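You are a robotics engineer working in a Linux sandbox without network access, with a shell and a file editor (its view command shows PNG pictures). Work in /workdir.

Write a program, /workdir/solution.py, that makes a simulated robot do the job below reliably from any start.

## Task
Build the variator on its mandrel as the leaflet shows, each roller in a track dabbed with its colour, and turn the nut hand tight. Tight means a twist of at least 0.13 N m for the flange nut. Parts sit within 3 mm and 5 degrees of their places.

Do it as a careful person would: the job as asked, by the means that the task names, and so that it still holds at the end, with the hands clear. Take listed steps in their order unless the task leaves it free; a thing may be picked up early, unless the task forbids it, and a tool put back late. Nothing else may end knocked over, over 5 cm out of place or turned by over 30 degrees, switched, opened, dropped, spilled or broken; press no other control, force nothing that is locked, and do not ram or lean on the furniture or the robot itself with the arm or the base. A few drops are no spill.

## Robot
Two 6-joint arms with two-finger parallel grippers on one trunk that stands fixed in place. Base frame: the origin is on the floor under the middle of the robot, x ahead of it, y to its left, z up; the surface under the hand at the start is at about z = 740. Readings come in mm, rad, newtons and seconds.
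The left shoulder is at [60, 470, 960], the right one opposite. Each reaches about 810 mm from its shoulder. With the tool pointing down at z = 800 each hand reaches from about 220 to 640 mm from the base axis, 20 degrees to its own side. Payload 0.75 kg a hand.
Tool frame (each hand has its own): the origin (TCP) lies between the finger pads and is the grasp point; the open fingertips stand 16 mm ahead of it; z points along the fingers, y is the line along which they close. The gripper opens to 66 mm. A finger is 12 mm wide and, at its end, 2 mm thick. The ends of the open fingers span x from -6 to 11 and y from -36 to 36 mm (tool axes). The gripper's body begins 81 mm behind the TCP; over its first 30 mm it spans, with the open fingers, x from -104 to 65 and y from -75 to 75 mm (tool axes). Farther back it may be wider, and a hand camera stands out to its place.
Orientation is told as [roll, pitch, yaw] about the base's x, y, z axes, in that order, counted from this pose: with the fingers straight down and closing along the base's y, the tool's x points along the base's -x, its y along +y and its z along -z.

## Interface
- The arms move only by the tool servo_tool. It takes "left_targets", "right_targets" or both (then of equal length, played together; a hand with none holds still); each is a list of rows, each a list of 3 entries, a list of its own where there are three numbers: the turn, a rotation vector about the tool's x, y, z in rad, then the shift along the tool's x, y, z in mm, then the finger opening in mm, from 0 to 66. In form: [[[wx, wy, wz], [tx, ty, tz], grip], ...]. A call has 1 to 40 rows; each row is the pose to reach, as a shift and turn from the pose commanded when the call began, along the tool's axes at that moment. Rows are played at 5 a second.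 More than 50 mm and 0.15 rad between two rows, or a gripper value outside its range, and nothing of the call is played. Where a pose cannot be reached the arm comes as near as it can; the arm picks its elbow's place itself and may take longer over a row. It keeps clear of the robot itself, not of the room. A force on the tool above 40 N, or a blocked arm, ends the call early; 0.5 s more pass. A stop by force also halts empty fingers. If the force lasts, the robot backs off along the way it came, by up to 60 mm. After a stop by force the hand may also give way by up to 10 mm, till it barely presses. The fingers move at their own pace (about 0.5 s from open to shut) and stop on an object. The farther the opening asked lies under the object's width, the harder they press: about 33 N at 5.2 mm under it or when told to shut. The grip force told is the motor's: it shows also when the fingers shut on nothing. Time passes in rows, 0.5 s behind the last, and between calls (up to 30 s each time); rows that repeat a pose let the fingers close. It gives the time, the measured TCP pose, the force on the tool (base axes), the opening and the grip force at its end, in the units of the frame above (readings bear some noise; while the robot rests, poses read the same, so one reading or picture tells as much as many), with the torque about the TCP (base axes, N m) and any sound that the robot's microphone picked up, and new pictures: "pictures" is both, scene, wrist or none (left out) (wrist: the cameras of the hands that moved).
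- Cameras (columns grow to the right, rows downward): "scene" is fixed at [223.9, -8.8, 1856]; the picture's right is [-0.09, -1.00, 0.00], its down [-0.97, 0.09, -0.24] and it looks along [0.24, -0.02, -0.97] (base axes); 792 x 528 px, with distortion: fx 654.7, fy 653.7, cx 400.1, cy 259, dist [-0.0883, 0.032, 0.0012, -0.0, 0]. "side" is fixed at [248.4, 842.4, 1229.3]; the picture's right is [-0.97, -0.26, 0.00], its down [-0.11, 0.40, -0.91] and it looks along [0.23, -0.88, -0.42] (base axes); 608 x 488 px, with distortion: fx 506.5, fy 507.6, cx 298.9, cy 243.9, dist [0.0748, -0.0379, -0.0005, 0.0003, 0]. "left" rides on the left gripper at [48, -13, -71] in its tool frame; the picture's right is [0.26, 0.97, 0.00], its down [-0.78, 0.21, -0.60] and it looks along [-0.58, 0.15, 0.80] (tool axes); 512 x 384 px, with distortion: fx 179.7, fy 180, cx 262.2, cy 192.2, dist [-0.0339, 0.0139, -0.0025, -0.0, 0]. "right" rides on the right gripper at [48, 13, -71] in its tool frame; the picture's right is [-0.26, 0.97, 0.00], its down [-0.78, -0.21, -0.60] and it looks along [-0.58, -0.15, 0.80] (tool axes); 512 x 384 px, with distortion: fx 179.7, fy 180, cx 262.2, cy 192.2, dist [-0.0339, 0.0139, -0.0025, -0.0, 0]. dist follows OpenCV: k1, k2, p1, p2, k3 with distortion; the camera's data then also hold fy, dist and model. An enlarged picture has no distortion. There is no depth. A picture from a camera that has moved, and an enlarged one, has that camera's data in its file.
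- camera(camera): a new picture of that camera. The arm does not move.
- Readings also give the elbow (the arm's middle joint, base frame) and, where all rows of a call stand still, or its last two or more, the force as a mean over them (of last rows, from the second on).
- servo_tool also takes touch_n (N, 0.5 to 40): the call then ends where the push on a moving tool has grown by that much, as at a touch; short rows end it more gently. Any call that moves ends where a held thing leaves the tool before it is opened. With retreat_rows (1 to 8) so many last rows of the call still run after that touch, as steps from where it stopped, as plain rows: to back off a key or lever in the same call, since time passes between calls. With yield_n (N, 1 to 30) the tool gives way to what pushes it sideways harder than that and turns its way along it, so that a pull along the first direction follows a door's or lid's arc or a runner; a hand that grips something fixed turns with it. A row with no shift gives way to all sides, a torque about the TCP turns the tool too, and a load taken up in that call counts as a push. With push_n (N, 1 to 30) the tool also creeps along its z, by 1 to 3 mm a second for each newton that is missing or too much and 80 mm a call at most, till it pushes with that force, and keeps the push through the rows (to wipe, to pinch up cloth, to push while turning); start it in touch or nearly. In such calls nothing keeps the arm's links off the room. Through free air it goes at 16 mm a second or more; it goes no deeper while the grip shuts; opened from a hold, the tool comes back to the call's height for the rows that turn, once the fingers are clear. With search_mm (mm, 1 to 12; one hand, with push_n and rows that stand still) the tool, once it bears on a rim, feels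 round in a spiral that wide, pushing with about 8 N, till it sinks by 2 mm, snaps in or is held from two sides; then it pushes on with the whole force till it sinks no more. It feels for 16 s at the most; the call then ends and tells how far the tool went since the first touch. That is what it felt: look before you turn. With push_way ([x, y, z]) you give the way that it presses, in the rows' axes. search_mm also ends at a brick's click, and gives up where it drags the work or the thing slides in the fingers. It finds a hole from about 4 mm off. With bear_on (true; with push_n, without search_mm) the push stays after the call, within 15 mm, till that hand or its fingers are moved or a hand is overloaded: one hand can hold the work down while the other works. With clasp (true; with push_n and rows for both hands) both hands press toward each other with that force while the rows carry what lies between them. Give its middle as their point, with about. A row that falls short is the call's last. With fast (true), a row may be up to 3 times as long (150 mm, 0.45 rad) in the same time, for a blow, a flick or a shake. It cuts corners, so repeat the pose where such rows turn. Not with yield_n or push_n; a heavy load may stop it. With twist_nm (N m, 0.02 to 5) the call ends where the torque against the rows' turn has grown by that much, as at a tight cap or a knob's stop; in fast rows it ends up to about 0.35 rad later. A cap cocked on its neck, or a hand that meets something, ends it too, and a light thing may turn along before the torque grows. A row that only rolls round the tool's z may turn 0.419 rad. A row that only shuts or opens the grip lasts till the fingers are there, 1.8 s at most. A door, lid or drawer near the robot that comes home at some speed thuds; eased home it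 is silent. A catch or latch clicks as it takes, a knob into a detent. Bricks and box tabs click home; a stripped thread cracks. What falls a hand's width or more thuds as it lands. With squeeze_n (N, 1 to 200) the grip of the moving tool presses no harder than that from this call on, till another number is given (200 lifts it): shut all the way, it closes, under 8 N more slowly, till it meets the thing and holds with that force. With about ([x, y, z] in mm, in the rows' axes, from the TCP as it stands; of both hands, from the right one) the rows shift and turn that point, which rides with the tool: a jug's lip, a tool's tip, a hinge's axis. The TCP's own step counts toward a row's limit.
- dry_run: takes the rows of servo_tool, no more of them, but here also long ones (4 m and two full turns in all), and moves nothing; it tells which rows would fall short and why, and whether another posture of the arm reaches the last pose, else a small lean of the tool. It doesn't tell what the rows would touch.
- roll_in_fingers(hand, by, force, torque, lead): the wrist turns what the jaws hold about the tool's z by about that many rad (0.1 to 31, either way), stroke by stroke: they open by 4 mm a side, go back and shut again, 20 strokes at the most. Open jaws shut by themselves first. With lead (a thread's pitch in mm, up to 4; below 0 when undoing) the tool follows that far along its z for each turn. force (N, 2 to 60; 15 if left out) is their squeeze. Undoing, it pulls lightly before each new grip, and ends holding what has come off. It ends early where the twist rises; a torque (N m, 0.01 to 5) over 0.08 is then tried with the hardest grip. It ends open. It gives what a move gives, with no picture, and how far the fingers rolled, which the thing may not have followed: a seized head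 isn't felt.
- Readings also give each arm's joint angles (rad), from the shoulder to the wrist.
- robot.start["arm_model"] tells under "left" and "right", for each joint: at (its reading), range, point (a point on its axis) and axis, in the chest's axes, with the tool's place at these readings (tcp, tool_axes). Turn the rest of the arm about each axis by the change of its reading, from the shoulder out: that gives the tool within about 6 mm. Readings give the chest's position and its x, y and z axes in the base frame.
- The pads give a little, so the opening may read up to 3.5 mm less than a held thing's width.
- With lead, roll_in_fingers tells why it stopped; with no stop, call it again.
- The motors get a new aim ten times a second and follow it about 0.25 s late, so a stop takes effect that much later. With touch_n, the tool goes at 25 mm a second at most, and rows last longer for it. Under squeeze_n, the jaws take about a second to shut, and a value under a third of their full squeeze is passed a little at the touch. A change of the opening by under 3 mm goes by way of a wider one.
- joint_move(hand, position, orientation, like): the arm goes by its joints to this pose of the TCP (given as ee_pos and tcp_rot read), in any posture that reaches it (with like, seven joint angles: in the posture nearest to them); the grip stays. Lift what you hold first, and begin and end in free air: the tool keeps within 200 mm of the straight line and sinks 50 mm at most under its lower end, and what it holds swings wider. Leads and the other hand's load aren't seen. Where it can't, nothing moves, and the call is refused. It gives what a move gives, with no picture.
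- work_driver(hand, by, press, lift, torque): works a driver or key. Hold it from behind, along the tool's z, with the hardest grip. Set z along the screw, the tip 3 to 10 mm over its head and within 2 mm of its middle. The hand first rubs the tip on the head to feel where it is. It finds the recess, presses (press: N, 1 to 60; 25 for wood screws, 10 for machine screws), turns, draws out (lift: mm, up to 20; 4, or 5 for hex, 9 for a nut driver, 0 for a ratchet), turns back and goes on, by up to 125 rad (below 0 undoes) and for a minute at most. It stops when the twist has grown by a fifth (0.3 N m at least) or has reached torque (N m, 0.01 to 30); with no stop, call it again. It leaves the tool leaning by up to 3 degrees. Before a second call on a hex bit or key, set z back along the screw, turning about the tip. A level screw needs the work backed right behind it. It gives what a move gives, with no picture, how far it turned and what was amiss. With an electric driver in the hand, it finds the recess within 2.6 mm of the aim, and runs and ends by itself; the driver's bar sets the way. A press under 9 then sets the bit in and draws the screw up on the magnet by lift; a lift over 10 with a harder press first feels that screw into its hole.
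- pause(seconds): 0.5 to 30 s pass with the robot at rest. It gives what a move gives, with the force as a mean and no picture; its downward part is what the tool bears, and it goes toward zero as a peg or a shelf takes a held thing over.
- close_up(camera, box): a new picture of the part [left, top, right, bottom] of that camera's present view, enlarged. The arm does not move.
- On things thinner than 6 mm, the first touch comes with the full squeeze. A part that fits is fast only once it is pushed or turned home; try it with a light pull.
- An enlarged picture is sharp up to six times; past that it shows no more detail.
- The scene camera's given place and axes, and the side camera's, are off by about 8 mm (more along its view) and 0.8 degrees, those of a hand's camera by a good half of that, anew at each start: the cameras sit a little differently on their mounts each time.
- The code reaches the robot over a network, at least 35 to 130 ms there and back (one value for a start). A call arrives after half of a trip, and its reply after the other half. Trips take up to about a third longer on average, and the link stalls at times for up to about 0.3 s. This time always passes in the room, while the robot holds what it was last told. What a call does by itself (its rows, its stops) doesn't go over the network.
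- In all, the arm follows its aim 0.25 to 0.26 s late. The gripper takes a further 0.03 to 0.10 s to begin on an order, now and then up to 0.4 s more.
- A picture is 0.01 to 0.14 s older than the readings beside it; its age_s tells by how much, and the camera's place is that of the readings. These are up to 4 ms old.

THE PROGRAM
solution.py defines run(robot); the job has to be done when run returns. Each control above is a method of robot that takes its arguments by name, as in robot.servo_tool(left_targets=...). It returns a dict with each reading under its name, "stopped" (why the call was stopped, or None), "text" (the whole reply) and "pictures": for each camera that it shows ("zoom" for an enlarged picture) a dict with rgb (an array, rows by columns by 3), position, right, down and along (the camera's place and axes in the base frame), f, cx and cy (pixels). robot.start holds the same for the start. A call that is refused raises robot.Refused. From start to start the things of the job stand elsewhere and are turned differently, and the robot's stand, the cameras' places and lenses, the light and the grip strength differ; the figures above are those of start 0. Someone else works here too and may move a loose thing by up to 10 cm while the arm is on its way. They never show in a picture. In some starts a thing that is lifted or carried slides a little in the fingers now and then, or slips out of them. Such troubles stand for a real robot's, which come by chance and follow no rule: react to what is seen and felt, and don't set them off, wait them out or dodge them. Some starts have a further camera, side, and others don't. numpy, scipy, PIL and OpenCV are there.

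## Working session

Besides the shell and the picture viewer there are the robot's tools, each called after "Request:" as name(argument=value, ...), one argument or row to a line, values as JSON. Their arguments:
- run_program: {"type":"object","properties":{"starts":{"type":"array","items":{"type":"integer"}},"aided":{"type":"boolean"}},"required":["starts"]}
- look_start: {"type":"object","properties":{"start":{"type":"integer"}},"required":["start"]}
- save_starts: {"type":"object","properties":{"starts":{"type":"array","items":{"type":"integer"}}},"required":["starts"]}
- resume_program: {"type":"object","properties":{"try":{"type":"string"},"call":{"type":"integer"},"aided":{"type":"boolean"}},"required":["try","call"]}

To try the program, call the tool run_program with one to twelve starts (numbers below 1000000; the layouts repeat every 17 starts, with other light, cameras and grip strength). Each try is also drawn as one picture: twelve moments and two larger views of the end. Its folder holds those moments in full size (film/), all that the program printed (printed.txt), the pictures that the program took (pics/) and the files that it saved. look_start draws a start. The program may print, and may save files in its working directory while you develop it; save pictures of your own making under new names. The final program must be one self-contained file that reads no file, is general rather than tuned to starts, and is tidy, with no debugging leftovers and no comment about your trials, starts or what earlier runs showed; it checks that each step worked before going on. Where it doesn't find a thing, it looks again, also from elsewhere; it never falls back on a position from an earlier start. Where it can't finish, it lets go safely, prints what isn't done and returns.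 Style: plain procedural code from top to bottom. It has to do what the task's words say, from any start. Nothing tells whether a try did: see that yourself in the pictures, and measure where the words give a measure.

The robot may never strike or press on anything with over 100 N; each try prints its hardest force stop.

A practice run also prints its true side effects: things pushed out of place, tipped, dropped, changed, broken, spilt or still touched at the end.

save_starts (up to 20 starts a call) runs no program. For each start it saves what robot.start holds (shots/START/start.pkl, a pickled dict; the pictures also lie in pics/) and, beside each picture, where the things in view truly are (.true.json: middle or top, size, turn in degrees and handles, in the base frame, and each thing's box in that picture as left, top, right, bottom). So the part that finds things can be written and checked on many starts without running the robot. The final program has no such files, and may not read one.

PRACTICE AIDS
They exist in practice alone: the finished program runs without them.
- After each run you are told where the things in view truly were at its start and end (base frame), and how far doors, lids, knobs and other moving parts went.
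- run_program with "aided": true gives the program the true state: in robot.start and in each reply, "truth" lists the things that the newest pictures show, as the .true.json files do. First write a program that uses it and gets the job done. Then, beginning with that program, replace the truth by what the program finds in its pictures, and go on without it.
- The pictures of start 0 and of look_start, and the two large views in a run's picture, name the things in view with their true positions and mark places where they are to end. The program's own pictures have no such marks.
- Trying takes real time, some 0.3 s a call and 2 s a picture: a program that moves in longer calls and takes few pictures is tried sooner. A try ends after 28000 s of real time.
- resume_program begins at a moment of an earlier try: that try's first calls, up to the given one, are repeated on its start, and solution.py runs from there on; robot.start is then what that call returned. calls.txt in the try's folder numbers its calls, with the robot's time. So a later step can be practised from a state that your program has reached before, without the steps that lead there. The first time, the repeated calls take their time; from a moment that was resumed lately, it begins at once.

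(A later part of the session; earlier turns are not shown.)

Request:
run_program(
  starts=[170,171,172,173,174,176,177,179,180,181,183,184],
)

```text
start 170: the program ran to its end; ended at 1611 s after 1024 calls; force stops 0; side effects: none; picture: runs/038_start170/film.png
truly, at the start (base frame, mm): variator mandrel middle [533.0, 18.0, 809.0], turned -151.0 degrees; copper shim middle [374.0, 309.0, 758.0], turned -86.0 degrees; pulley boss middle [537.0, 346.0, 772.0], turned 48.0 degrees; red restrictor ring middle [384.0, 170.0, 759.0], turned -86.0 degrees; sliding pulley face middle [593.0, 228.0, 771.0], turned -95.0 degrees; yellow roller middle [383.0, -160.0, 758.0], turned -180.0 degrees; blue roller middle [428.0, -160.0, 758.0], turned -180.0 degrees; yellow roller middle [383.0, -208.0, 758.0], turned -180.0 degrees; blue roller middle [428.0, -208.0, 758.0], turned -180.0 degrees; yellow roller middle [383.0, -256.0, 758.0], turned -180.0 degrees; blue roller middle [428.0, -256.0, 758.0], turned -180.0 degrees; ramp plate middle [366.0, -383.0, 754.0], turned 72.0 degrees; nylon slider middle [600.0, -388.0, 747.0], turned 100.0 degrees; nylon slider middle [311.0, -89.0, 747.0], turned 126.0 degrees; nylon slider middle [563.0, -363.0, 747.0], turned -116.0 degrees; starter gear middle [533.0, -298.0, 758.0], turned -90.0 degrees
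truly, at the end (base frame, mm): variator mandrel middle [533.0, 18.0, 809.0], turned -151.0 degrees; copper shim middle [533.0, 18.0, 802.0], turned 84.0 degrees; pulley boss middle [533.0, 18.0, 826.0], turned 70.0 degrees; red restrictor ring middle [532.0, 18.0, 805.0], turned 84.0 degrees; sliding pulley face middle [533.0, 18.0, 829.0], turned -15.0 degrees; yellow roller middle [562.0, 26.0, 829.0], turned -165.0 degrees; blue roller middle [554.0, -3.0, 829.0], turned 135.0 degrees; yellow roller middle [525.0, -11.0, 829.0], turned 75.0 degrees; blue roller middle [540.0, 46.0, 829.0], turned 75.0 degrees; yellow roller middle [511.0, 39.0, 829.0], turned -41.0 degrees; blue roller middle [504.0, 10.0, 829.0], turned 15.0 degrees; ramp plate middle [533.0, 18.0, 850.0], turned 105.0 degrees; nylon slider middle [502.0, -14.0, 844.0], turned -135.0 degrees; nylon slider middle [521.0, 60.0, 844.0], turned 105.0 degrees; nylon slider middle [575.0, 6.0, 844.0], turned -14.0 degrees; starter gear middle [533.0, 18.0, 862.0], turned 32.0 degrees
The variator is built and the nut is tight.

start 171: the program ran to its end; ended at 1827 s after 1135 calls; force stops 0; side effects: none; picture: runs/038_start171/film.png
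truly, at the start (base frame, mm): variator mandrel middle [652.0, 136.0, 809.0], turned 91.0 degrees; copper shim middle [431.0, 468.0, 758.0], turned -89.0 degrees; pulley boss middle [527.0, 197.0, 763.0], turned -114.0 degrees; red restrictor ring middle [435.0, 328.0, 759.0], turned -89.0 degrees; sliding pulley face middle [480.0, 68.0, 762.0], turned 163.0 degrees; yellow roller middle [448.0, -83.0, 758.0], turned -177.0 degrees; blue roller middle [493.0, -81.0, 758.0], turned -177.0 degrees; yellow roller middle [450.0, -131.0, 758.0], turned -177.0 degrees; blue roller middle [495.0, -129.0, 758.0], turned -177.0 degrees; yellow roller middle [452.0, -179.0, 758.0], turned -177.0 degrees; blue roller middle [497.0, -177.0, 758.0], turned -177.0 degrees; ramp plate middle [641.0, -33.0, 758.0], turned 38.0 degrees; nylon slider middle [397.0, -133.0, 746.0], turned 34.0 degrees; nylon slider middle [727.0, -201.0, 747.0], turned 53.0 degrees; nylon slider middle [386.0, -93.0, 746.0], turned -172.0 degrees; starter gear middle [603.0, -215.0, 758.0], turned -87.0 degrees
truly, at the end (base frame, mm): variator mandrel middle [652.0, 136.0, 809.0], turned 91.0 degrees; copper shim middle [652.0, 136.0, 802.0], turned -152.0 degrees; pulley boss middle [652.0, 136.0, 826.0], turned -63.0 degrees; red restrictor ring middle [652.0, 136.0, 805.0], turned -92.0 degrees; sliding pulley face middle [652.0, 136.0, 829.0], turned 149.0 degrees; yellow roller middle [622.0, 136.0, 829.0], turned -1.0 degrees; blue roller middle [636.0, 110.0, 829.0], turned 58.0 degrees; yellow roller middle [667.0, 162.0, 829.0], turned -121.0 degrees; blue roller middle [638.0, 162.0, 829.0], turned -61.0 degrees; yellow roller middle [666.0, 110.0, 829.0], turned 118.0 degrees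; blue roller middle [682.0, 136.0, 829.0], turned 179.0 degrees; ramp plate middle [653.0, 136.0, 850.0], turned 148.0 degrees; nylon slider middle [691.0, 157.0, 844.0], turned 29.0 degrees; nylon slider middle [614.0, 159.0, 844.0], turned 149.0 degrees; nylon slider middle [651.0, 92.0, 844.0], turned -92.0 degrees; starter gear middle [652.0, 136.0, 862.0], turned -137.0 degrees
The variator is built and the nut is tight.

start 172: the program ran to its end; ended at 1109 s after 688 calls; force stops 0; side effects: none; picture: runs/038_start172/film.png
truly, at the start (base frame, mm): variator mandrel middle [430.0, 78.0, 809.0], turned -97.0 degrees; copper shim middle [266.0, 398.0, 758.0], turned -89.0 degrees; pulley boss middle [267.0, 125.0, 763.0], turned 73.0 degrees; red restrictor ring middle [269.0, 258.0, 759.0], turned -89.0 degrees; sliding pulley face middle [480.0, 325.0, 771.0], turned 170.0 degrees; yellow roller middle [285.0, -113.0, 758.0], turned -176.0 degrees; blue roller middle [330.0, -109.0, 758.0], turned -176.0 degrees; yellow roller middle [289.0, -161.0, 758.0], turned -176.0 degrees; blue roller middle [334.0, -157.0, 758.0], turned -176.0 degrees; yellow roller middle [293.0, -208.0, 758.0], turned -176.0 degrees; blue roller middle [337.0, -205.0, 758.0], turned -176.0 degrees; ramp plate middle [434.0, -129.0, 764.0], turned -86.0 degrees; nylon slider middle [266.0, -337.0, 747.0], turned 61.0 degrees; nylon slider middle [569.0, -120.0, 747.0], turned -69.0 degrees; nylon slider middle [583.0, -271.0, 747.0], turned 87.0 degrees; starter gear middle [445.0, -239.0, 758.0], turned -86.0 degrees
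truly, at the end (base frame, mm): variator mandrel middle [430.0, 78.0, 809.0], turned -97.0 degrees; copper shim middle [431.0, 78.0, 802.0], turned 1.0 degrees; pulley boss middle [431.0, 78.0, 826.0], turned -157.0 degrees; red restrictor ring middle [431.0, 77.0, 805.0], turned -127.0 degrees; sliding pulley face middle [431.0, 78.0, 829.0], turned 81.0 degrees; yellow roller middle [421.0, 106.0, 829.0], turned -69.0 degrees; blue roller middle [402.0, 83.0, 829.0], turned -9.0 degrees; yellow roller middle [460.0, 72.0, 829.0], turned 171.0 degrees; blue roller middle [450.0, 100.0, 829.0], turned -129.0 degrees; yellow roller middle [412.0, 55.0, 829.0], turned 54.0 degrees; blue roller middle [441.0, 49.0, 829.0], turned 111.0 degrees; ramp plate middle [431.0, 78.0, 850.0], turned -160.0 degrees; nylon slider middle [390.0, 63.0, 844.0], turned -160.0 degrees; nylon slider middle [465.0, 50.0, 844.0], turned -40.0 degrees; nylon slider middle [438.0, 121.0, 844.0], turned 81.0 degrees; starter gear middle [430.0, 78.0, 862.0], turned 37.0 degrees
The variator is built and the nut is tight.

start 173: the program ran to its end; ended at 1257 s after 782 calls; force stops 0; side effects: none; picture: runs/038_start173/film.png
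truly, at the start (base frame, mm): variator mandrel middle [376.0, 126.0, 809.0], turned -177.0 degrees; copper shim middle [370.0, 460.0, 758.0], turned -98.0 degrees; pulley boss middle [422.0, 319.0, 772.0], turned -45.0 degrees; red restrictor ring middle [351.0, 321.0, 759.0], turned -98.0 degrees; sliding pulley face middle [526.0, 409.0, 771.0], turned 167.0 degrees; yellow roller middle [339.0, -77.0, 758.0], turned 4.0 degrees; blue roller middle [383.0, -74.0, 758.0], turned 4.0 degrees; yellow roller middle [342.0, -125.0, 758.0], turned 4.0 degrees; blue roller middle [387.0, -122.0, 758.0], turned 4.0 degrees; yellow roller middle [345.0, -173.0, 758.0], turned 4.0 degrees; blue roller middle [390.0, -170.0, 758.0], turned 4.0 degrees; ramp plate middle [612.0, -226.0, 755.0], turned 89.0 degrees; nylon slider middle [267.0, -74.0, 747.0], turned 152.0 degrees; nylon slider middle [459.0, 13.0, 747.0], turned 78.0 degrees; nylon slider middle [442.0, -38.0, 756.0], turned 13.0 degrees; starter gear middle [499.0, -204.0, 758.0], turned -86.0 degrees
truly, at the end (base frame, mm): variator mandrel middle [376.0, 126.0, 809.0], turned -177.0 degrees; copper shim middle [376.0, 126.0, 802.0], turned -168.0 degrees; pulley boss middle [376.0, 126.0, 826.0], turned -116.0 degrees; red restrictor ring middle [376.0, 126.0, 805.0], turned 131.0 degrees; sliding pulley face middle [376.0, 126.0, 829.0], turned -79.0 degrees; yellow roller middle [395.0, 104.0, 829.0], turned -49.0 degrees; blue roller middle [405.0, 132.0, 829.0], turned -168.0 degrees; yellow roller middle [385.0, 154.0, 829.0], turned -109.0 degrees; blue roller middle [356.0, 148.0, 829.0], turned -49.0 degrees; yellow roller middle [347.0, 120.0, 829.0], turned 12.0 degrees; blue roller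 middle [366.0, 97.0, 829.0], turned 68.0 degrees; ramp plate middle [376.0, 126.0, 850.0], turned 161.0 degrees; nylon slider middle [384.0, 83.0, 844.0], turned -79.0 degrees; nylon slider middle [334.0, 141.0, 844.0], turned 161.0 degrees; nylon slider middle [409.0, 155.0, 844.0], turned 41.0 degrees; starter gear middle [375.0, 126.0, 862.0], turned -139.0 degrees
The variator is built and the nut is tight.

start 174: the program ran to its end; ended at 1539 s after 904 calls; force stops 0; side effects: none; picture: runs/038_start174/film.png
truly, at the start (base frame, mm): variator mandrel middle [529.0, 77.0, 809.0], turned -177.0 degrees; copper shim middle [435.0, 386.0, 758.0], turned -97.0 degrees; pulley boss middle [475.0, -26.0, 763.0], turned 99.0 degrees; red restrictor ring middle [417.0, 248.0, 759.0], turned -97.0 degrees; sliding pulley face middle [541.0, 361.0, 772.0], turned -119.0 degrees; yellow roller middle [379.0, -126.0, 758.0], turned 175.0 degrees; blue roller middle [424.0, -131.0, 758.0], turned 175.0 degrees; yellow roller middle [374.0, -174.0, 758.0], turned 175.0 degrees; blue roller middle [419.0, -178.0, 758.0], turned 175.0 degrees; yellow roller middle [370.0, -222.0, 758.0], turned 175.0 degrees; blue roller middle [414.0, -226.0, 758.0], turned 175.0 degrees; ramp plate middle [605.0, -108.0, 756.0], turned 96.0 degrees; nylon slider middle [602.0, -249.0, 756.0], turned -78.0 degrees; nylon slider middle [363.0, -51.0, 747.0], turned -5.0 degrees; nylon slider middle [695.0, -230.0, 747.0], turned -29.0 degrees; starter gear middle [514.0, -278.0, 758.0], turned -95.0 degrees
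truly, at the end (base frame, mm): variator mandrel middle [529.0, 77.0, 809.0], turned -177.0 degrees; copper shim middle [529.0, 77.0, 802.0], turned 136.0 degrees; pulley boss middle [529.0, 77.0, 826.0], turned 45.0 degrees; red restrictor ring middle [529.0, 77.0, 805.0], turned 77.0 degrees; sliding pulley face middle [529.0, 77.0, 829.0], turned 20.0 degrees; yellow roller middle [549.0, 100.0, 829.0], turned -130.0 degrees; blue roller middle [520.0, 106.0, 829.0], turned -70.0 degrees; yellow roller middle [540.0, 50.0, 829.0], turned -70.0 degrees; blue roller middle [559.0, 72.0, 829.0], turned 169.0 degrees; yellow roller middle [500.0, 83.0, 829.0], turned -10.0 degrees; blue roller middle [510.0, 55.0, 829.0], turned 49.0 degrees; ramp plate middle [529.0, 77.0, 850.0], turned 139.0 degrees; nylon slider middle [521.0, 34.0, 844.0], turned -101.0 degrees; nylon slider middle [496.0, 107.0, 844.0], turned 139.0 degrees; nylon slider middle [571.0, 92.0, 844.0], turned 19.0 degrees; starter gear middle [529.0, 77.0, 862.0], turned -154.0 degrees
The variator is built and the nut is tight.

start 176: the program ran to its end; ended at 1169 s after 737 calls; force stops 0; side effects: none; picture: runs/038_start176/film.png
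truly, at the start (base frame, mm): variator mandrel middle [351.0, 91.0, 809.0], turned 110.0 degrees; copper shim middle [353.0, 382.0, 758.0], turned -90.0 degrees; pulley boss middle [384.0, 454.0, 763.0], turned 106.0 degrees; red restrictor ring middle [353.0, 242.0, 759.0], turned -90.0 degrees; sliding pulley face middle [553.0, 301.0, 771.0], turned 139.0 degrees; yellow roller middle [348.0, -118.0, 758.0], turned 180.0 degrees; blue roller middle [393.0, -118.0, 758.0], turned 180.0 degrees; yellow roller middle [348.0, -166.0, 758.0], turned 180.0 degrees; blue roller middle [393.0, -166.0, 758.0], turned 180.0 degrees; yellow roller middle [348.0, -214.0, 758.0], turned 180.0 degrees; blue roller middle [393.0, -214.0, 758.0], turned 180.0 degrees; ramp plate middle [621.0, -295.0, 754.0], turned 128.0 degrees; nylon slider middle [384.0, -329.0, 747.0], turned 13.0 degrees; nylon slider middle [299.0, -42.0, 747.0], turned 6.0 degrees; nylon slider middle [420.0, -67.0, 747.0], turned -95.0 degrees; starter gear middle [498.0, -256.0, 758.0], turned -90.0 degrees
truly, at the end (base frame, mm): variator mandrel middle [351.0, 91.0, 809.0], turned 110.0 degrees; copper shim middle [351.0, 91.0, 802.0], turned -169.0 degrees; pulley boss middle [351.0, 91.0, 826.0], turned -20.0 degrees; red restrictor ring middle [351.0, 91.0, 805.0], turned -170.0 degrees; sliding pulley face middle [351.0, 91.0, 829.0], turned -24.0 degrees; yellow roller middle [333.0, 115.0, 829.0], turned -53.0 degrees; blue roller middle [363.0, 117.0, 829.0], turned -114.0 degrees; yellow roller middle [380.0, 93.0, 829.0], turned 6.0 degrees; blue roller middle [367.0, 67.0, 829.0], turned -54.0 degrees; yellow roller middle [338.0, 64.0, 829.0], turned 66.0 degrees; blue roller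 middle [321.0, 87.0, 829.0], turned 6.0 degrees; ramp plate middle [351.0, 91.0, 850.0], turned -145.0 degrees; nylon slider middle [391.0, 72.0, 844.0], turned -25.0 degrees; nylon slider middle [347.0, 135.0, 844.0], turned 96.0 degrees; nylon slider middle [315.0, 65.0, 844.0], turned -145.0 degrees; starter gear middle [351.0, 91.0, 862.0], turned -135.0 degrees
The variator is built and the nut is tight.

start 177: the program ran to its end; ended at 1844 s after 1097 calls; force stops 0; side effects: none; picture: runs/038_start177/film.png
truly, at the start (base frame, mm): variator mandrel middle [505.0, 27.0, 809.0], turned -99.0 degrees; copper shim middle [353.0, 382.0, 758.0], turned -90.0 degrees; pulley boss middle [418.0, 454.0, 763.0], turned -46.0 degrees; red restrictor ring middle [353.0, 242.0, 759.0], turned -90.0 degrees; sliding pulley face middle [454.0, 187.0, 768.0], turned -98.0 degrees; yellow roller middle [332.0, -148.0, 758.0], turned -176.0 degrees; blue roller middle [377.0, -144.0, 758.0], turned -176.0 degrees; yellow roller middle [335.0, -195.0, 758.0], turned -176.0 degrees; blue roller middle [380.0, -192.0, 758.0], turned -176.0 degrees; yellow roller middle [338.0, -243.0, 758.0], turned -176.0 degrees; blue roller middle [383.0, -240.0, 758.0], turned -176.0 degrees; ramp plate middle [480.0, -165.0, 764.0], turned -86.0 degrees; nylon slider middle [649.0, -277.0, 747.0], turned 1.0 degrees; nylon slider middle [610.0, -183.0, 747.0], turned 62.0 degrees; nylon slider middle [548.0, -307.0, 756.0], turned 67.0 degrees; starter gear middle [491.0, -275.0, 758.0], turned -86.0 degrees
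truly, at the end (base frame, mm): variator mandrel middle [505.0, 27.0, 809.0], turned -99.0 degrees; copper shim middle [505.0, 27.0, 802.0], turned -179.0 degrees; pulley boss middle [505.0, 27.0, 826.0], turned -97.0 degrees; red restrictor ring middle [505.0, 27.0, 805.0], turned 91.0 degrees; sliding pulley face middle [505.0, 27.0, 829.0], turned -152.0 degrees; yellow roller middle [491.0, 54.0, 829.0], turned -62.0 degrees; blue roller middle [519.0, 1.0, 829.0], turned 118.0 degrees; yellow roller middle [535.0, 26.0, 829.0], turned 179.0 degrees; blue roller middle [475.0, 28.0, 829.0], turned -2.0 degrees; yellow roller middle [489.0, 2.0, 829.0], turned 58.0 degrees; blue roller middle [521.0, 53.0, 829.0], turned -122.0 degrees; ramp plate middle [505.0, 27.0, 850.0], turned -153.0 degrees; nylon slider middle [507.0, 71.0, 844.0], turned 88.0 degrees; nylon slider middle [543.0, 3.0, 844.0], turned -32.0 degrees; nylon slider middle [466.0, 7.0, 844.0], turned -153.0 degrees; starter gear middle [505.0, 27.0, 862.0], turned -162.0 degrees
The variator is built and the nut is tight.

start 179: the program ran to its end; ended at 2217 s after 1399 calls; force stops 0; side effects: none; picture: runs/038_start179/film.png
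truly, at the start (base frame, mm): variator mandrel middle [632.0, 138.0, 809.0], turned -57.0 degrees; copper shim middle [467.0, 437.0, 758.0], turned -85.0 degrees; pulley boss middle [397.0, 506.0, 752.0], turned -172.0 degrees; red restrictor ring middle [479.0, 297.0, 759.0], turned -85.0 degrees; sliding pulley face middle [429.0, 188.0, 762.0], turned 174.0 degrees; yellow roller middle [448.0, -68.0, 758.0], turned -180.0 degrees; blue roller middle [493.0, -68.0, 758.0], turned -180.0 degrees; yellow roller middle [448.0, -116.0, 758.0], turned -180.0 degrees; blue roller middle [493.0, -116.0, 758.0], turned -180.0 degrees; yellow roller middle [448.0, -164.0, 758.0], turned -180.0 degrees; blue roller middle [493.0, -164.0, 758.0], turned -180.0 degrees; ramp plate middle [593.0, -36.0, 758.0], turned -164.0 degrees; nylon slider middle [538.0, -263.0, 747.0], turned -154.0 degrees; nylon slider middle [492.0, -298.0, 747.0], turned 116.0 degrees; nylon slider middle [424.0, 81.0, 747.0], turned 64.0 degrees; starter gear middle [598.0, -206.0, 758.0], turned -90.0 degrees
truly, at the end (base frame, mm): variator mandrel middle [632.0, 138.0, 809.0], turned -57.0 degrees; copper shim middle [632.0, 138.0, 802.0], turned 111.0 degrees; pulley boss middle [632.0, 138.0, 826.0], turned -40.0 degrees; red restrictor ring middle [632.0, 138.0, 805.0], turned -69.0 degrees; sliding pulley face middle [632.0, 138.0, 829.0], turned -88.0 degrees; yellow roller middle [648.0, 113.0, 829.0], turned 122.0 degrees; blue roller middle [662.0, 139.0, 829.0], turned -178.0 degrees; yellow roller middle [647.0, 165.0, 829.0], turned 62.0 degrees; blue roller middle [616.0, 164.0, 829.0], turned 121.0 degrees; yellow roller middle [602.0, 138.0, 829.0], turned 2.0 degrees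; blue roller middle [617.0, 112.0, 829.0], turned 62.0 degrees; ramp plate middle [632.0, 138.0, 850.0], turned -89.0 degrees; nylon slider middle [593.0, 160.0, 844.0], turned 151.0 degrees; nylon slider middle [670.0, 161.0, 844.0], turned 32.0 degrees; nylon slider middle [633.0, 94.0, 844.0], turned -88.0 degrees; starter gear middle [632.0, 138.0, 862.0], turned -135.0 degrees
The variator is built and the nut is tight.

start 180: the program ran to its end; ended at 1248 s after 786 calls; force stops 0; side effects: none; picture: runs/038_start180/film.png
truly, at the start (base frame, mm): variator mandrel middle [382.0, 126.0, 809.0], turned -6.0 degrees; copper shim middle [382.0, 478.0, 758.0], turned -99.0 degrees; pulley boss middle [488.0, 468.0, 772.0], turned 18.0 degrees; red restrictor ring middle [360.0, 340.0, 759.0], turned -99.0 degrees; sliding pulley face middle [567.0, 295.0, 771.0], turned 80.0 degrees; yellow roller middle [332.0, -105.0, 758.0], turned -177.0 degrees; blue roller middle [377.0, -103.0, 758.0], turned -177.0 degrees; yellow roller middle [335.0, -153.0, 758.0], turned -177.0 degrees; blue roller middle [380.0, -151.0, 758.0], turned -177.0 degrees; yellow roller middle [337.0, -201.0, 758.0], turned -177.0 degrees; blue roller middle [382.0, -199.0, 758.0], turned -177.0 degrees; ramp plate middle [480.0, -125.0, 764.0], turned -87.0 degrees; nylon slider middle [513.0, -13.0, 747.0], turned 0.0 degrees; nylon slider middle [640.0, -260.0, 747.0], turned 157.0 degrees; nylon slider middle [655.0, -177.0, 747.0], turned -63.0 degrees; starter gear middle [489.0, -235.0, 758.0], turned -87.0 degrees
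truly, at the end (base frame, mm): variator mandrel middle [382.0, 126.0, 809.0], turned -6.0 degrees; copper shim middle [382.0, 127.0, 802.0], turned 173.0 degrees; pulley boss middle [382.0, 126.0, 826.0], turned -90.0 degrees; red restrictor ring middle [382.0, 127.0, 805.0], turned -157.0 degrees; sliding pulley face middle [381.0, 127.0, 829.0], turned 152.0 degrees; yellow roller middle [397.0, 101.0, 829.0], turned 122.0 degrees; blue roller middle [411.0, 128.0, 829.0], turned -178.0 degrees; yellow roller middle [395.0, 153.0, 829.0], turned -118.0 degrees; blue roller middle [365.0, 152.0, 829.0], turned -58.0 degrees; yellow roller middle [351.0, 126.0, 829.0], turned 3.0 degrees; blue roller middle [367.0, 100.0, 829.0], turned 60.0 degrees; ramp plate middle [381.0, 126.0, 850.0], turned 31.0 degrees; nylon slider middle [419.0, 150.0, 844.0], turned 31.0 degrees; nylon slider middle [382.0, 83.0, 844.0], turned -88.0 degrees; nylon slider middle [342.0, 147.0, 844.0], turned 151.0 degrees; starter gear middle [382.0, 127.0, 862.0], turned 48.0 degrees
The variator is built and the nut is tight.

start 181: the program ran to its end; ended at 1590 s after 966 calls; force stops 0; side effects: none; picture: runs/038_start181/film.png
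truly, at the start (base frame, mm): variator mandrel middle [466.0, 61.0, 809.0], turned -17.0 degrees; copper shim middle [432.0, 393.0, 758.0], turned -97.0 degrees; pulley boss middle [340.0, 331.0, 763.0], turned 107.0 degrees; red restrictor ring middle [415.0, 254.0, 759.0], turned -97.0 degrees; sliding pulley face middle [615.0, 313.0, 771.0], turned 6.0 degrees; yellow roller middle [398.0, -118.0, 758.0], turned 180.0 degrees; blue roller middle [443.0, -118.0, 758.0], turned 180.0 degrees; yellow roller middle [398.0, -166.0, 758.0], turned 180.0 degrees; blue roller middle [443.0, -166.0, 758.0], turned 180.0 degrees; yellow roller middle [398.0, -214.0, 758.0], turned 180.0 degrees; blue roller middle [443.0, -214.0, 758.0], turned 180.0 degrees; ramp plate middle [691.0, -292.0, 754.0], turned -115.0 degrees; nylon slider middle [342.0, -99.0, 747.0], turned 114.0 degrees; nylon slider middle [616.0, -62.0, 749.0], turned -45.0 degrees; nylon slider middle [434.0, -66.0, 746.0], turned -104.0 degrees; starter gear middle [548.0, -256.0, 758.0], turned -90.0 degrees
truly, at the end (base frame, mm): variator mandrel middle [466.0, 61.0, 809.0], turned -17.0 degrees; copper shim middle [466.0, 60.0, 802.0], turned -98.0 degrees; pulley boss middle [466.0, 61.0, 826.0], turned 80.0 degrees; red restrictor ring middle [466.0, 60.0, 805.0], turned -128.0 degrees; sliding pulley face middle [466.0, 61.0, 829.0], turned 78.0 degrees; yellow roller middle [496.0, 55.0, 829.0], turned 168.0 degrees; blue roller middle [476.0, 33.0, 829.0], turned 108.0 degrees; yellow roller middle [457.0, 90.0, 829.0], turned -72.0 degrees; blue roller middle [486.0, 83.0, 829.0], turned -132.0 degrees; yellow roller middle [446.0, 39.0, 829.0], turned 51.0 degrees; blue roller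 middle [437.0, 67.0, 829.0], turned -12.0 degrees; ramp plate middle [466.0, 61.0, 850.0], turned -42.0 degrees; nylon slider middle [476.0, 104.0, 844.0], turned 78.0 degrees; nylon slider middle [499.0, 31.0, 844.0], turned -42.0 degrees; nylon slider middle [425.0, 47.0, 844.0], turned -162.0 degrees; starter gear middle [466.0, 61.0, 862.0], turned 17.0 degrees
The variator is built and the nut is tight.

start 183: the program ran to its end; ended at 1002 s after 647 calls; force stops 0; side effects: none; picture: runs/038_start183/film.png
truly, at the start (base frame, mm): variator mandrel middle [358.0, 22.0, 809.0], turned 1.0 degrees; copper shim middle [381.0, 330.0, 758.0], turned -101.0 degrees; pulley boss middle [413.0, 234.0, 772.0], turned 172.0 degrees; red restrictor ring middle [353.0, 193.0, 759.0], turned -101.0 degrees; sliding pulley face middle [550.0, 175.0, 771.0], turned 56.0 degrees; yellow roller middle [347.0, -152.0, 758.0], turned 172.0 degrees; blue roller middle [391.0, -158.0, 758.0], turned 172.0 degrees; yellow roller middle [340.0, -199.0, 758.0], turned 172.0 degrees; blue roller middle [384.0, -206.0, 758.0], turned 172.0 degrees; yellow roller middle [333.0, -247.0, 758.0], turned 172.0 degrees; blue roller middle [377.0, -253.0, 758.0], turned 172.0 degrees; ramp plate middle [488.0, -201.0, 764.0], turned -98.0 degrees; nylon slider middle [631.0, -281.0, 747.0], turned -13.0 degrees; nylon slider middle [411.0, -277.0, 756.0], turned 29.0 degrees; nylon slider middle [564.0, -288.0, 756.0], turned -177.0 degrees; starter gear middle [475.0, -310.0, 758.0], turned -98.0 degrees
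truly, at the end (base frame, mm): variator mandrel middle [358.0, 21.0, 809.0], turned 1.0 degrees; copper shim middle [358.0, 21.0, 802.0], turned -144.0 degrees; pulley boss middle [358.0, 22.0, 826.0], turned 177.0 degrees; red restrictor ring middle [358.0, 22.0, 805.0], turned 126.0 degrees; sliding pulley face middle [358.0, 22.0, 829.0], turned 115.0 degrees; yellow roller middle [355.0, -8.0, 829.0], turned 85.0 degrees; blue roller middle [382.0, 5.0, 829.0], turned -35.0 degrees; yellow roller middle [384.0, 34.0, 829.0], turned -155.0 degrees; blue roller middle [331.0, 9.0, 829.0], turned -156.0 degrees; yellow roller middle [333.0, 39.0, 829.0], turned 145.0 degrees; blue roller middle [360.0, 52.0, 829.0], turned 83.0 degrees; ramp plate middle [358.0, 22.0, 850.0], turned -5.0 degrees; nylon slider middle [339.0, 62.0, 844.0], turned 115.0 degrees; nylon slider middle [332.0, -15.0, 844.0], turned -125.0 degrees; nylon slider middle [402.0, 17.0, 844.0], turned -5.0 degrees; starter gear middle [358.0, 21.0, 862.0], turned -95.0 degrees
The variator is built and the nut is tight.

start 184: the program ran to its end; ended at 2377 s after 1490 calls; force stops 0; side effects: none; picture: runs/038_start184/film.png
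truly, at the start (base frame, mm): variator mandrel middle [566.0, 46.0, 809.0], turned -171.0 degrees; copper shim middle [433.0, 355.0, 758.0], turned -90.0 degrees; pulley boss middle [341.0, 357.0, 763.0], turned 31.0 degrees; red restrictor ring middle [432.0, 215.0, 759.0], turned -90.0 degrees; sliding pulley face middle [550.0, 402.0, 770.0], turned -109.0 degrees; yellow roller middle [398.0, -168.0, 758.0], turned -180.0 degrees; blue roller middle [443.0, -168.0, 758.0], turned -180.0 degrees; yellow roller middle [398.0, -216.0, 758.0], turned -180.0 degrees; blue roller middle [443.0, -216.0, 758.0], turned -180.0 degrees; yellow roller middle [398.0, -264.0, 758.0], turned -180.0 degrees; blue roller middle [443.0, -264.0, 758.0], turned -180.0 degrees; ramp plate middle [627.0, -208.0, 758.0], turned 10.0 degrees; nylon slider middle [437.0, -356.0, 747.0], turned -91.0 degrees; nylon slider middle [585.0, -91.0, 747.0], turned -136.0 degrees; nylon slider middle [631.0, -72.0, 747.0], turned 44.0 degrees; starter gear middle [548.0, -306.0, 758.0], turned -90.0 degrees
truly, at the end (base frame, mm): variator mandrel middle [566.0, 46.0, 809.0], turned -171.0 degrees; copper shim middle [565.0, 46.0, 802.0], turned -131.0 degrees; pulley boss middle [566.0, 46.0, 826.0], turned -7.0 degrees; red restrictor ring middle [565.0, 46.0, 805.0], turned -101.0 degrees; sliding pulley face middle [566.0, 46.0, 829.0], turned 108.0 degrees; yellow roller middle [544.0, 66.0, 829.0], turned -42.0 degrees; blue roller middle [572.0, 75.0, 829.0], turned -102.0 degrees; yellow roller middle [594.0, 55.0, 829.0], turned 18.0 degrees; blue roller middle [588.0, 27.0, 829.0], turned 138.0 degrees; yellow roller middle [560.0, 18.0, 829.0], turned 78.0 degrees; blue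 roller middle [537.0, 37.0, 829.0], turned -162.0 degrees; ramp plate middle [565.0, 46.0, 850.0], turned 108.0 degrees; nylon slider middle [536.0, 14.0, 844.0], turned -132.0 degrees; nylon slider middle [552.0, 89.0, 844.0], turned 108.0 degrees; nylon slider middle [609.0, 37.0, 844.0], turned -13.0 degrees; starter gear middle [566.0, 46.0, 862.0], turned -155.0 degrees
Stopped: the washer was not found
Not done: washer, flange nut, tightening the nut
```

```bash
cd /workdir; ls runs/038_start184 runs/038_start184/film; ls runs/038_start184/pics | wc -l; ls runs/038_start184/pics | sed -n '1,12p'; head -c 900 runs/038_start184/calls.txt; echo; grep -n -i "left the tool\|thud\|stopped" runs/038_start184/calls.txt | cut -c1-200 | head
```

```text
runs/038_start184:
calls.txt
film
film.png
pics
printed.txt
solution.py

runs/038_start184/film:
00_0s.png
01_50s.png
02_136s.png
03_219s.png
04_339s.png
05_532s.png
06_818s.png
07_1016s.png
08_1249s.png
09_1549s.png
10_2012s.png
11_2377s.png
918
000_left.json
000_left.png
000_right.json
000_right.png
000_scene.json
000_scene.png
000_side.json
000_side.png
002_left.json
002_left.png
004_zoom.json
004_zoom.png
1 2.2 s servo_tool
2 5.0 s servo_tool
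3 5.2 s close_up
4 5.3 s close_up
5 5.5 s close_up
6 5.6 s close_up
7 7.4 s servo_tool
8 7.5 s close_up
9 8.9 s servo_tool
10 9.0 s close_up
11 10.4 s servo_tool
12 10.5 s close_up
13 12.9 s servo_tool
14 13.0 s close_up
15 13.2 s close_up
16 13.3 s close_up
17 13.4 s close_up
18 15.8 s servo_tool
19 15.9 s close_up
20 16.1 s close_up
21 16.2 s close_up
22 16.3 s close_up
23 18.7 s servo_tool
24 18.8 s close_up
25 18.9 s close_up
26 19.1 s close_up
27 19.2 s close_up
28 23.6 s servo_tool
29 25.8 s servo_tool
30 26.0 s close_up
31 26.1 s close_up
32 26.2 s close_up
33 26.4 s close_up
34 27.8 s servo_tool
35 27.9 s close_up
36 29.3 s servo_tool
37 29.4 s close_up
38 30.8 s servo_tool
39 30.9 s close_up
40 33.2 s servo_tool
41 33.3 s close_up
42 33.4 s close_up
43 33.5 s close_up
44 33.6 s close_up
45 36.1 s servo_tool
46 36.2 s close_up
47 36.3 s close
```

View /workdir/runs/038_start184/film.png

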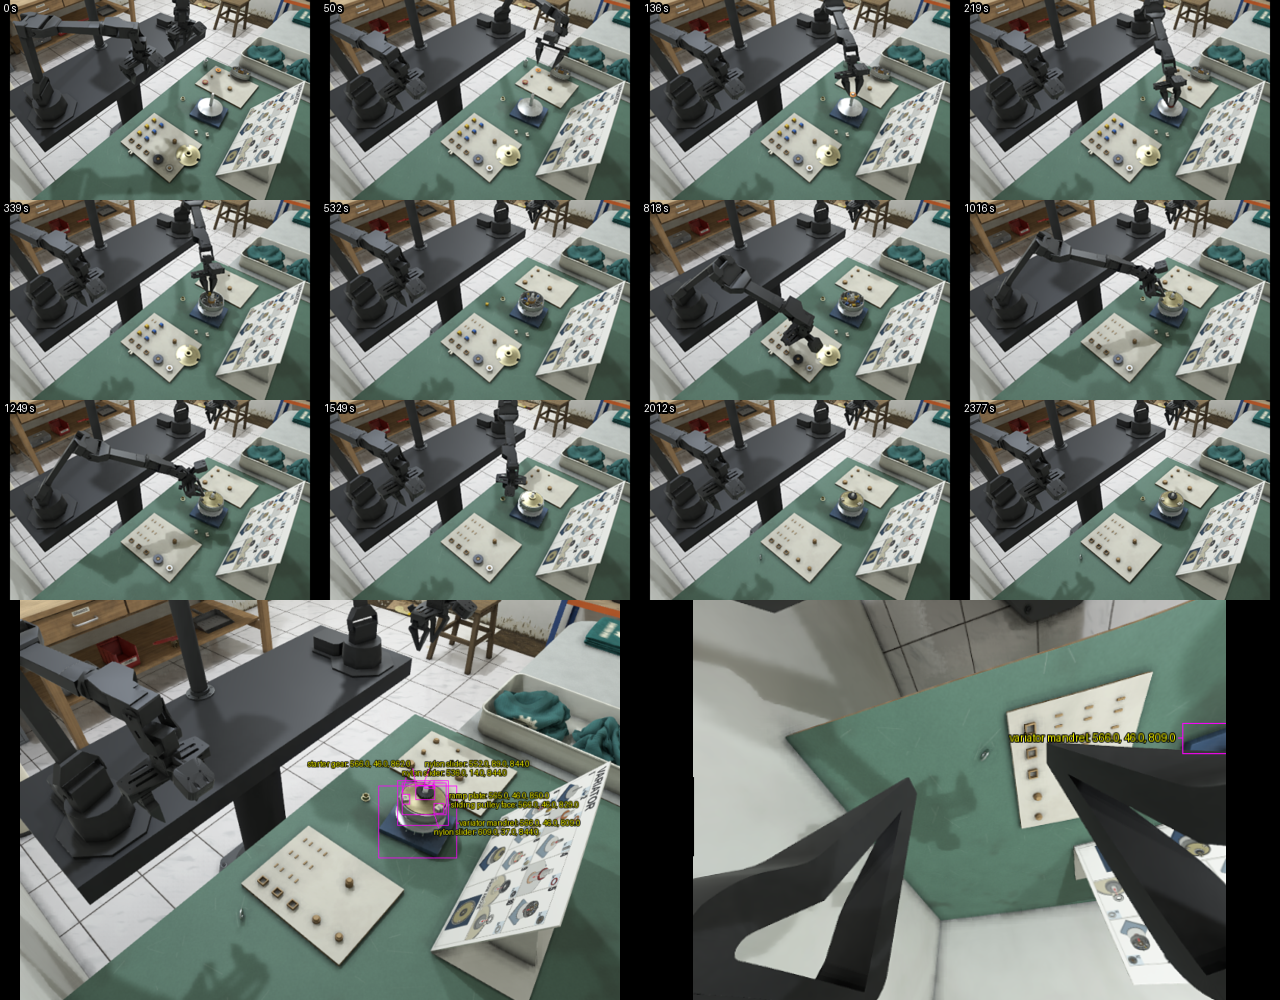

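```bash
cd /workdir; python3 - <<'E'
import glob,re,cv2,numpy as np,json
R='runs/038_start184'
calls={int(l.split()[0]):float(l.split()[1]) for l in open(R+'/calls.txt')}
P=sorted(glob.glob(R+'/pics/*_zoom.png'),key=lambda f:int(f.split('/')[-1].split('_')[0]))
N=[int(f.split('/')[-1].split('_')[0]) for f in P]
print(len(P),N[-1]); 
print(open(P[-1][:-3]+'json').read()[:600])
sel=[(n,f) for n,f in zip(N,P) if 1560<calls.get(n,0)<1800]
print([(n,calls[n]) for n,f in sel][:60])
E
```

```text
415 1557
{"position": [532.5, 80.8, 936.5], "right": [0.451, 0.8747, -0.1774], "down": [0.267, 0.0574, 0.962], "along": [0.8517, -0.4812, -0.2077], "f": 606.6, "cx": 199.7, "cy": 526.3, "age_s": 0.025}
[(1004, 1579.7), (1005, 1579.9), (1008, 1590.7), (1009, 1592.1), (1013, 1599.2), (1022, 1616.5), (1024, 1619.3), (1032, 1631.0), (1037, 1636.2), (1039, 1644.7), (1041, 1646.3), (1043, 1648.4), (1050, 1661.3), (1052, 1663.1), (1059, 1674.9), (1065, 1684.6), (1067, 1685.0), (1068, 1687.3), (1078, 1700.2), (1082, 1708.5), (1084, 1709.5), (1093, 1728.0), (1096, 1733.6), (1103, 1742.8), (1112, 1752.8), (1114, 1755.3), (1121, 1763.6), (1127, 1771.2), (1129, 1773.6), (1130, 1775.0), (1142, 1788.8), (1143, 1789.8), (1146, 1793.5), (1147, 1794.5), (1151, 1799.7)]
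```

```bash
cd /workdir; cat > /tmp/sh.py <<'E'
import glob,sys,cv2,numpy as np
R=glob.glob('/workdir/runs/*'+sys.argv[1])[-1]; a,b,cols,w=map(int,sys.argv[2:6]); step=int(sys.argv[6]) if len(sys.argv)>6 else 1
P=sorted(glob.glob(R+'/pics/*_zoom.png'),key=lambda f:int(f.split('/')[-1].split('_')[0]))
ims=[]
for f in P:
    n=int(f.split('/')[-1].split('_')[0])
    if a<=n<=b:
        im=cv2.resize(cv2.imread(f),(w,w*3//4),interpolation=cv2.INTER_AREA); cv2.putText(im,str(n),(2,14),0,0.5,(0,0,255),2); ims.append(im)
ims=ims[::step]
ims+=[ims[0]*0]*(-len(ims)%cols)
cv2.imwrite('/workdir/pics/m.png',np.vstack([np.hstack(ims[k:k+cols]) for k in range(0,len(ims),cols)]))
E
python3 /tmp/sh.py 038_start184 1100 1300 8 200
```

```text
(no output)
```

View /workdir/pics/m.png

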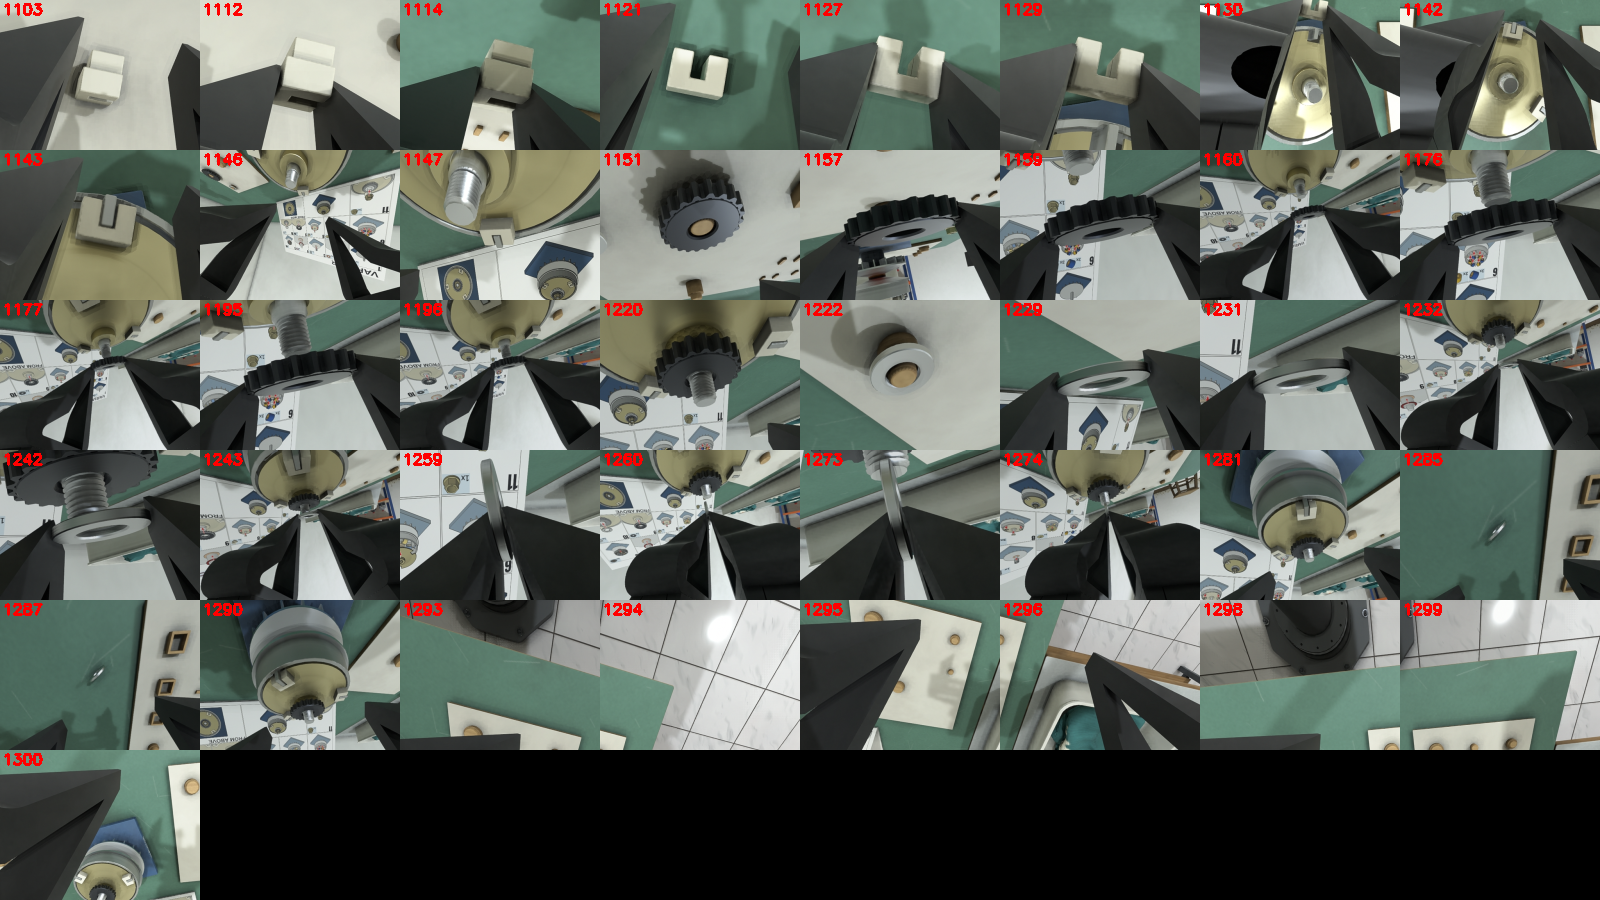

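```bash
cd /workdir; python3 - <<'E'
import glob,cv2,numpy as np
ims=[]
for R in sorted(glob.glob('runs/038_start*'))[:-1]:
    P=sorted(glob.glob(R+'/pics/*_zoom.png'),key=lambda f:int(f.split('/')[-1].split('_')[0]))
    for f in P[-3:]:
        im=cv2.resize(cv2.imread(f),(264,198),interpolation=cv2.INTER_AREA); cv2.putText(im,R[-3:]+' '+f.split('/')[-1][:4],(2,14),0,0.5,(0,0,255),2); ims.append(im)
cols=6; ims+=[ims[0]*0]*(-len(ims)%cols)
cv2.imwrite('pics/m.png',np.vstack([np.hstack(ims[k:k+cols]) for k in range(0,len(ims),cols)]))
E
```

```text
(no output)
```

View /workdir/pics/m.png

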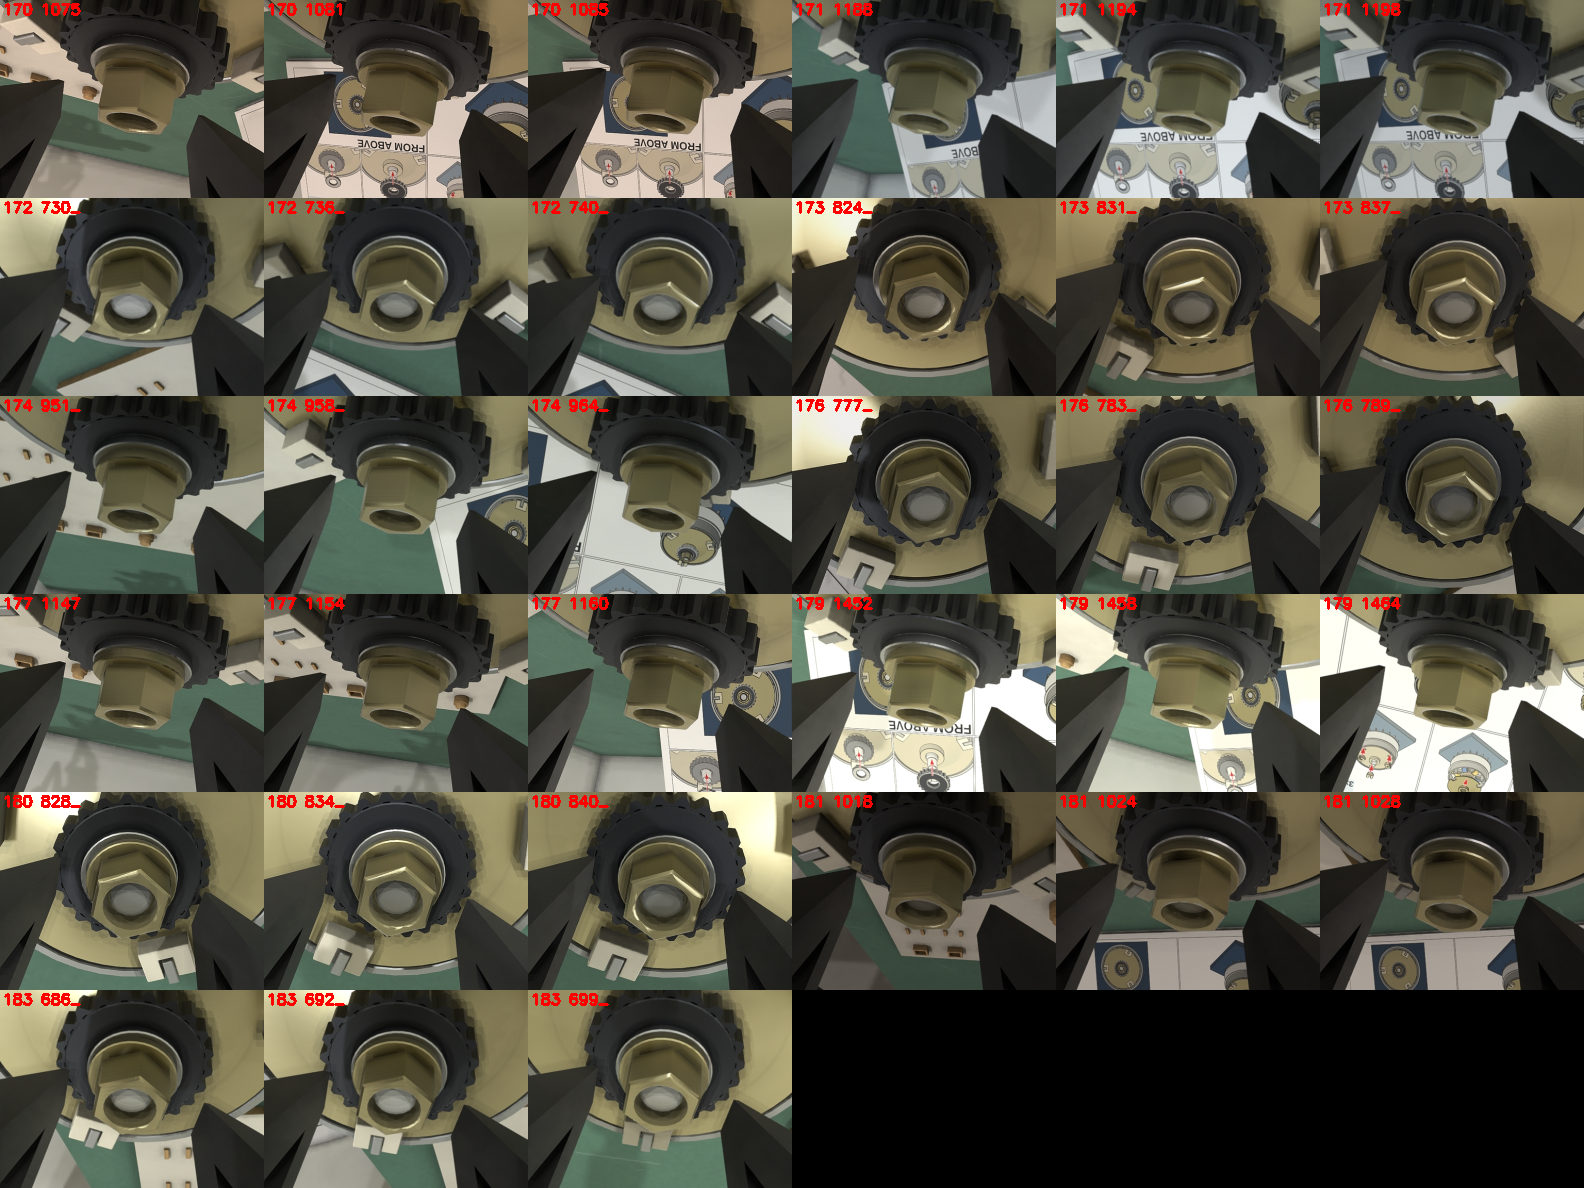

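```bash
cd /workdir; python3 - <<'E'
import glob
for R in sorted(glob.glob('runs/038_start*')):
    L=[l.split() for l in open(R+'/calls.txt')]
    t=[float(l[1]) for l in L]; c=[l[3] for l in L]
    ov=[int(t[i]) for i in range(len(c)-4) if c[i]!='close_up' and c[i+1:i+5]==['close_up']*4]
    ov=[x for i,x in enumerate(ov) if i==0 or x-ov[i-1]>25]
    gaps=[(int(t[i]),int(t[i+1]-t[i])) for i in range(len(t)-1) if t[i+1]-t[i]>17]
    print(R[-3:],int(t[-1]),'overviews',ov,'long thinks',gaps[:14])
E
python3 /tmp/sh.py 038_start177 100 1000 16 100
```

```text
170 1611 overviews [5] long thinks []
171 1826 overviews [4] long thinks []
172 1108 overviews [5] long thinks [(75, 17)]
173 1257 overviews [6] long thinks []
174 1538 overviews [5] long thinks []
176 1168 overviews [6] long thinks []
177 1844 overviews [6] long thinks []
179 2217 overviews [6] long thinks []
180 1247 overviews [6] long thinks []
181 1589 overviews [5] long thinks []
183 1002 overviews [7] long thinks []
184 2376 overviews [5, 1916, 2054, 2224] long thinks []
```

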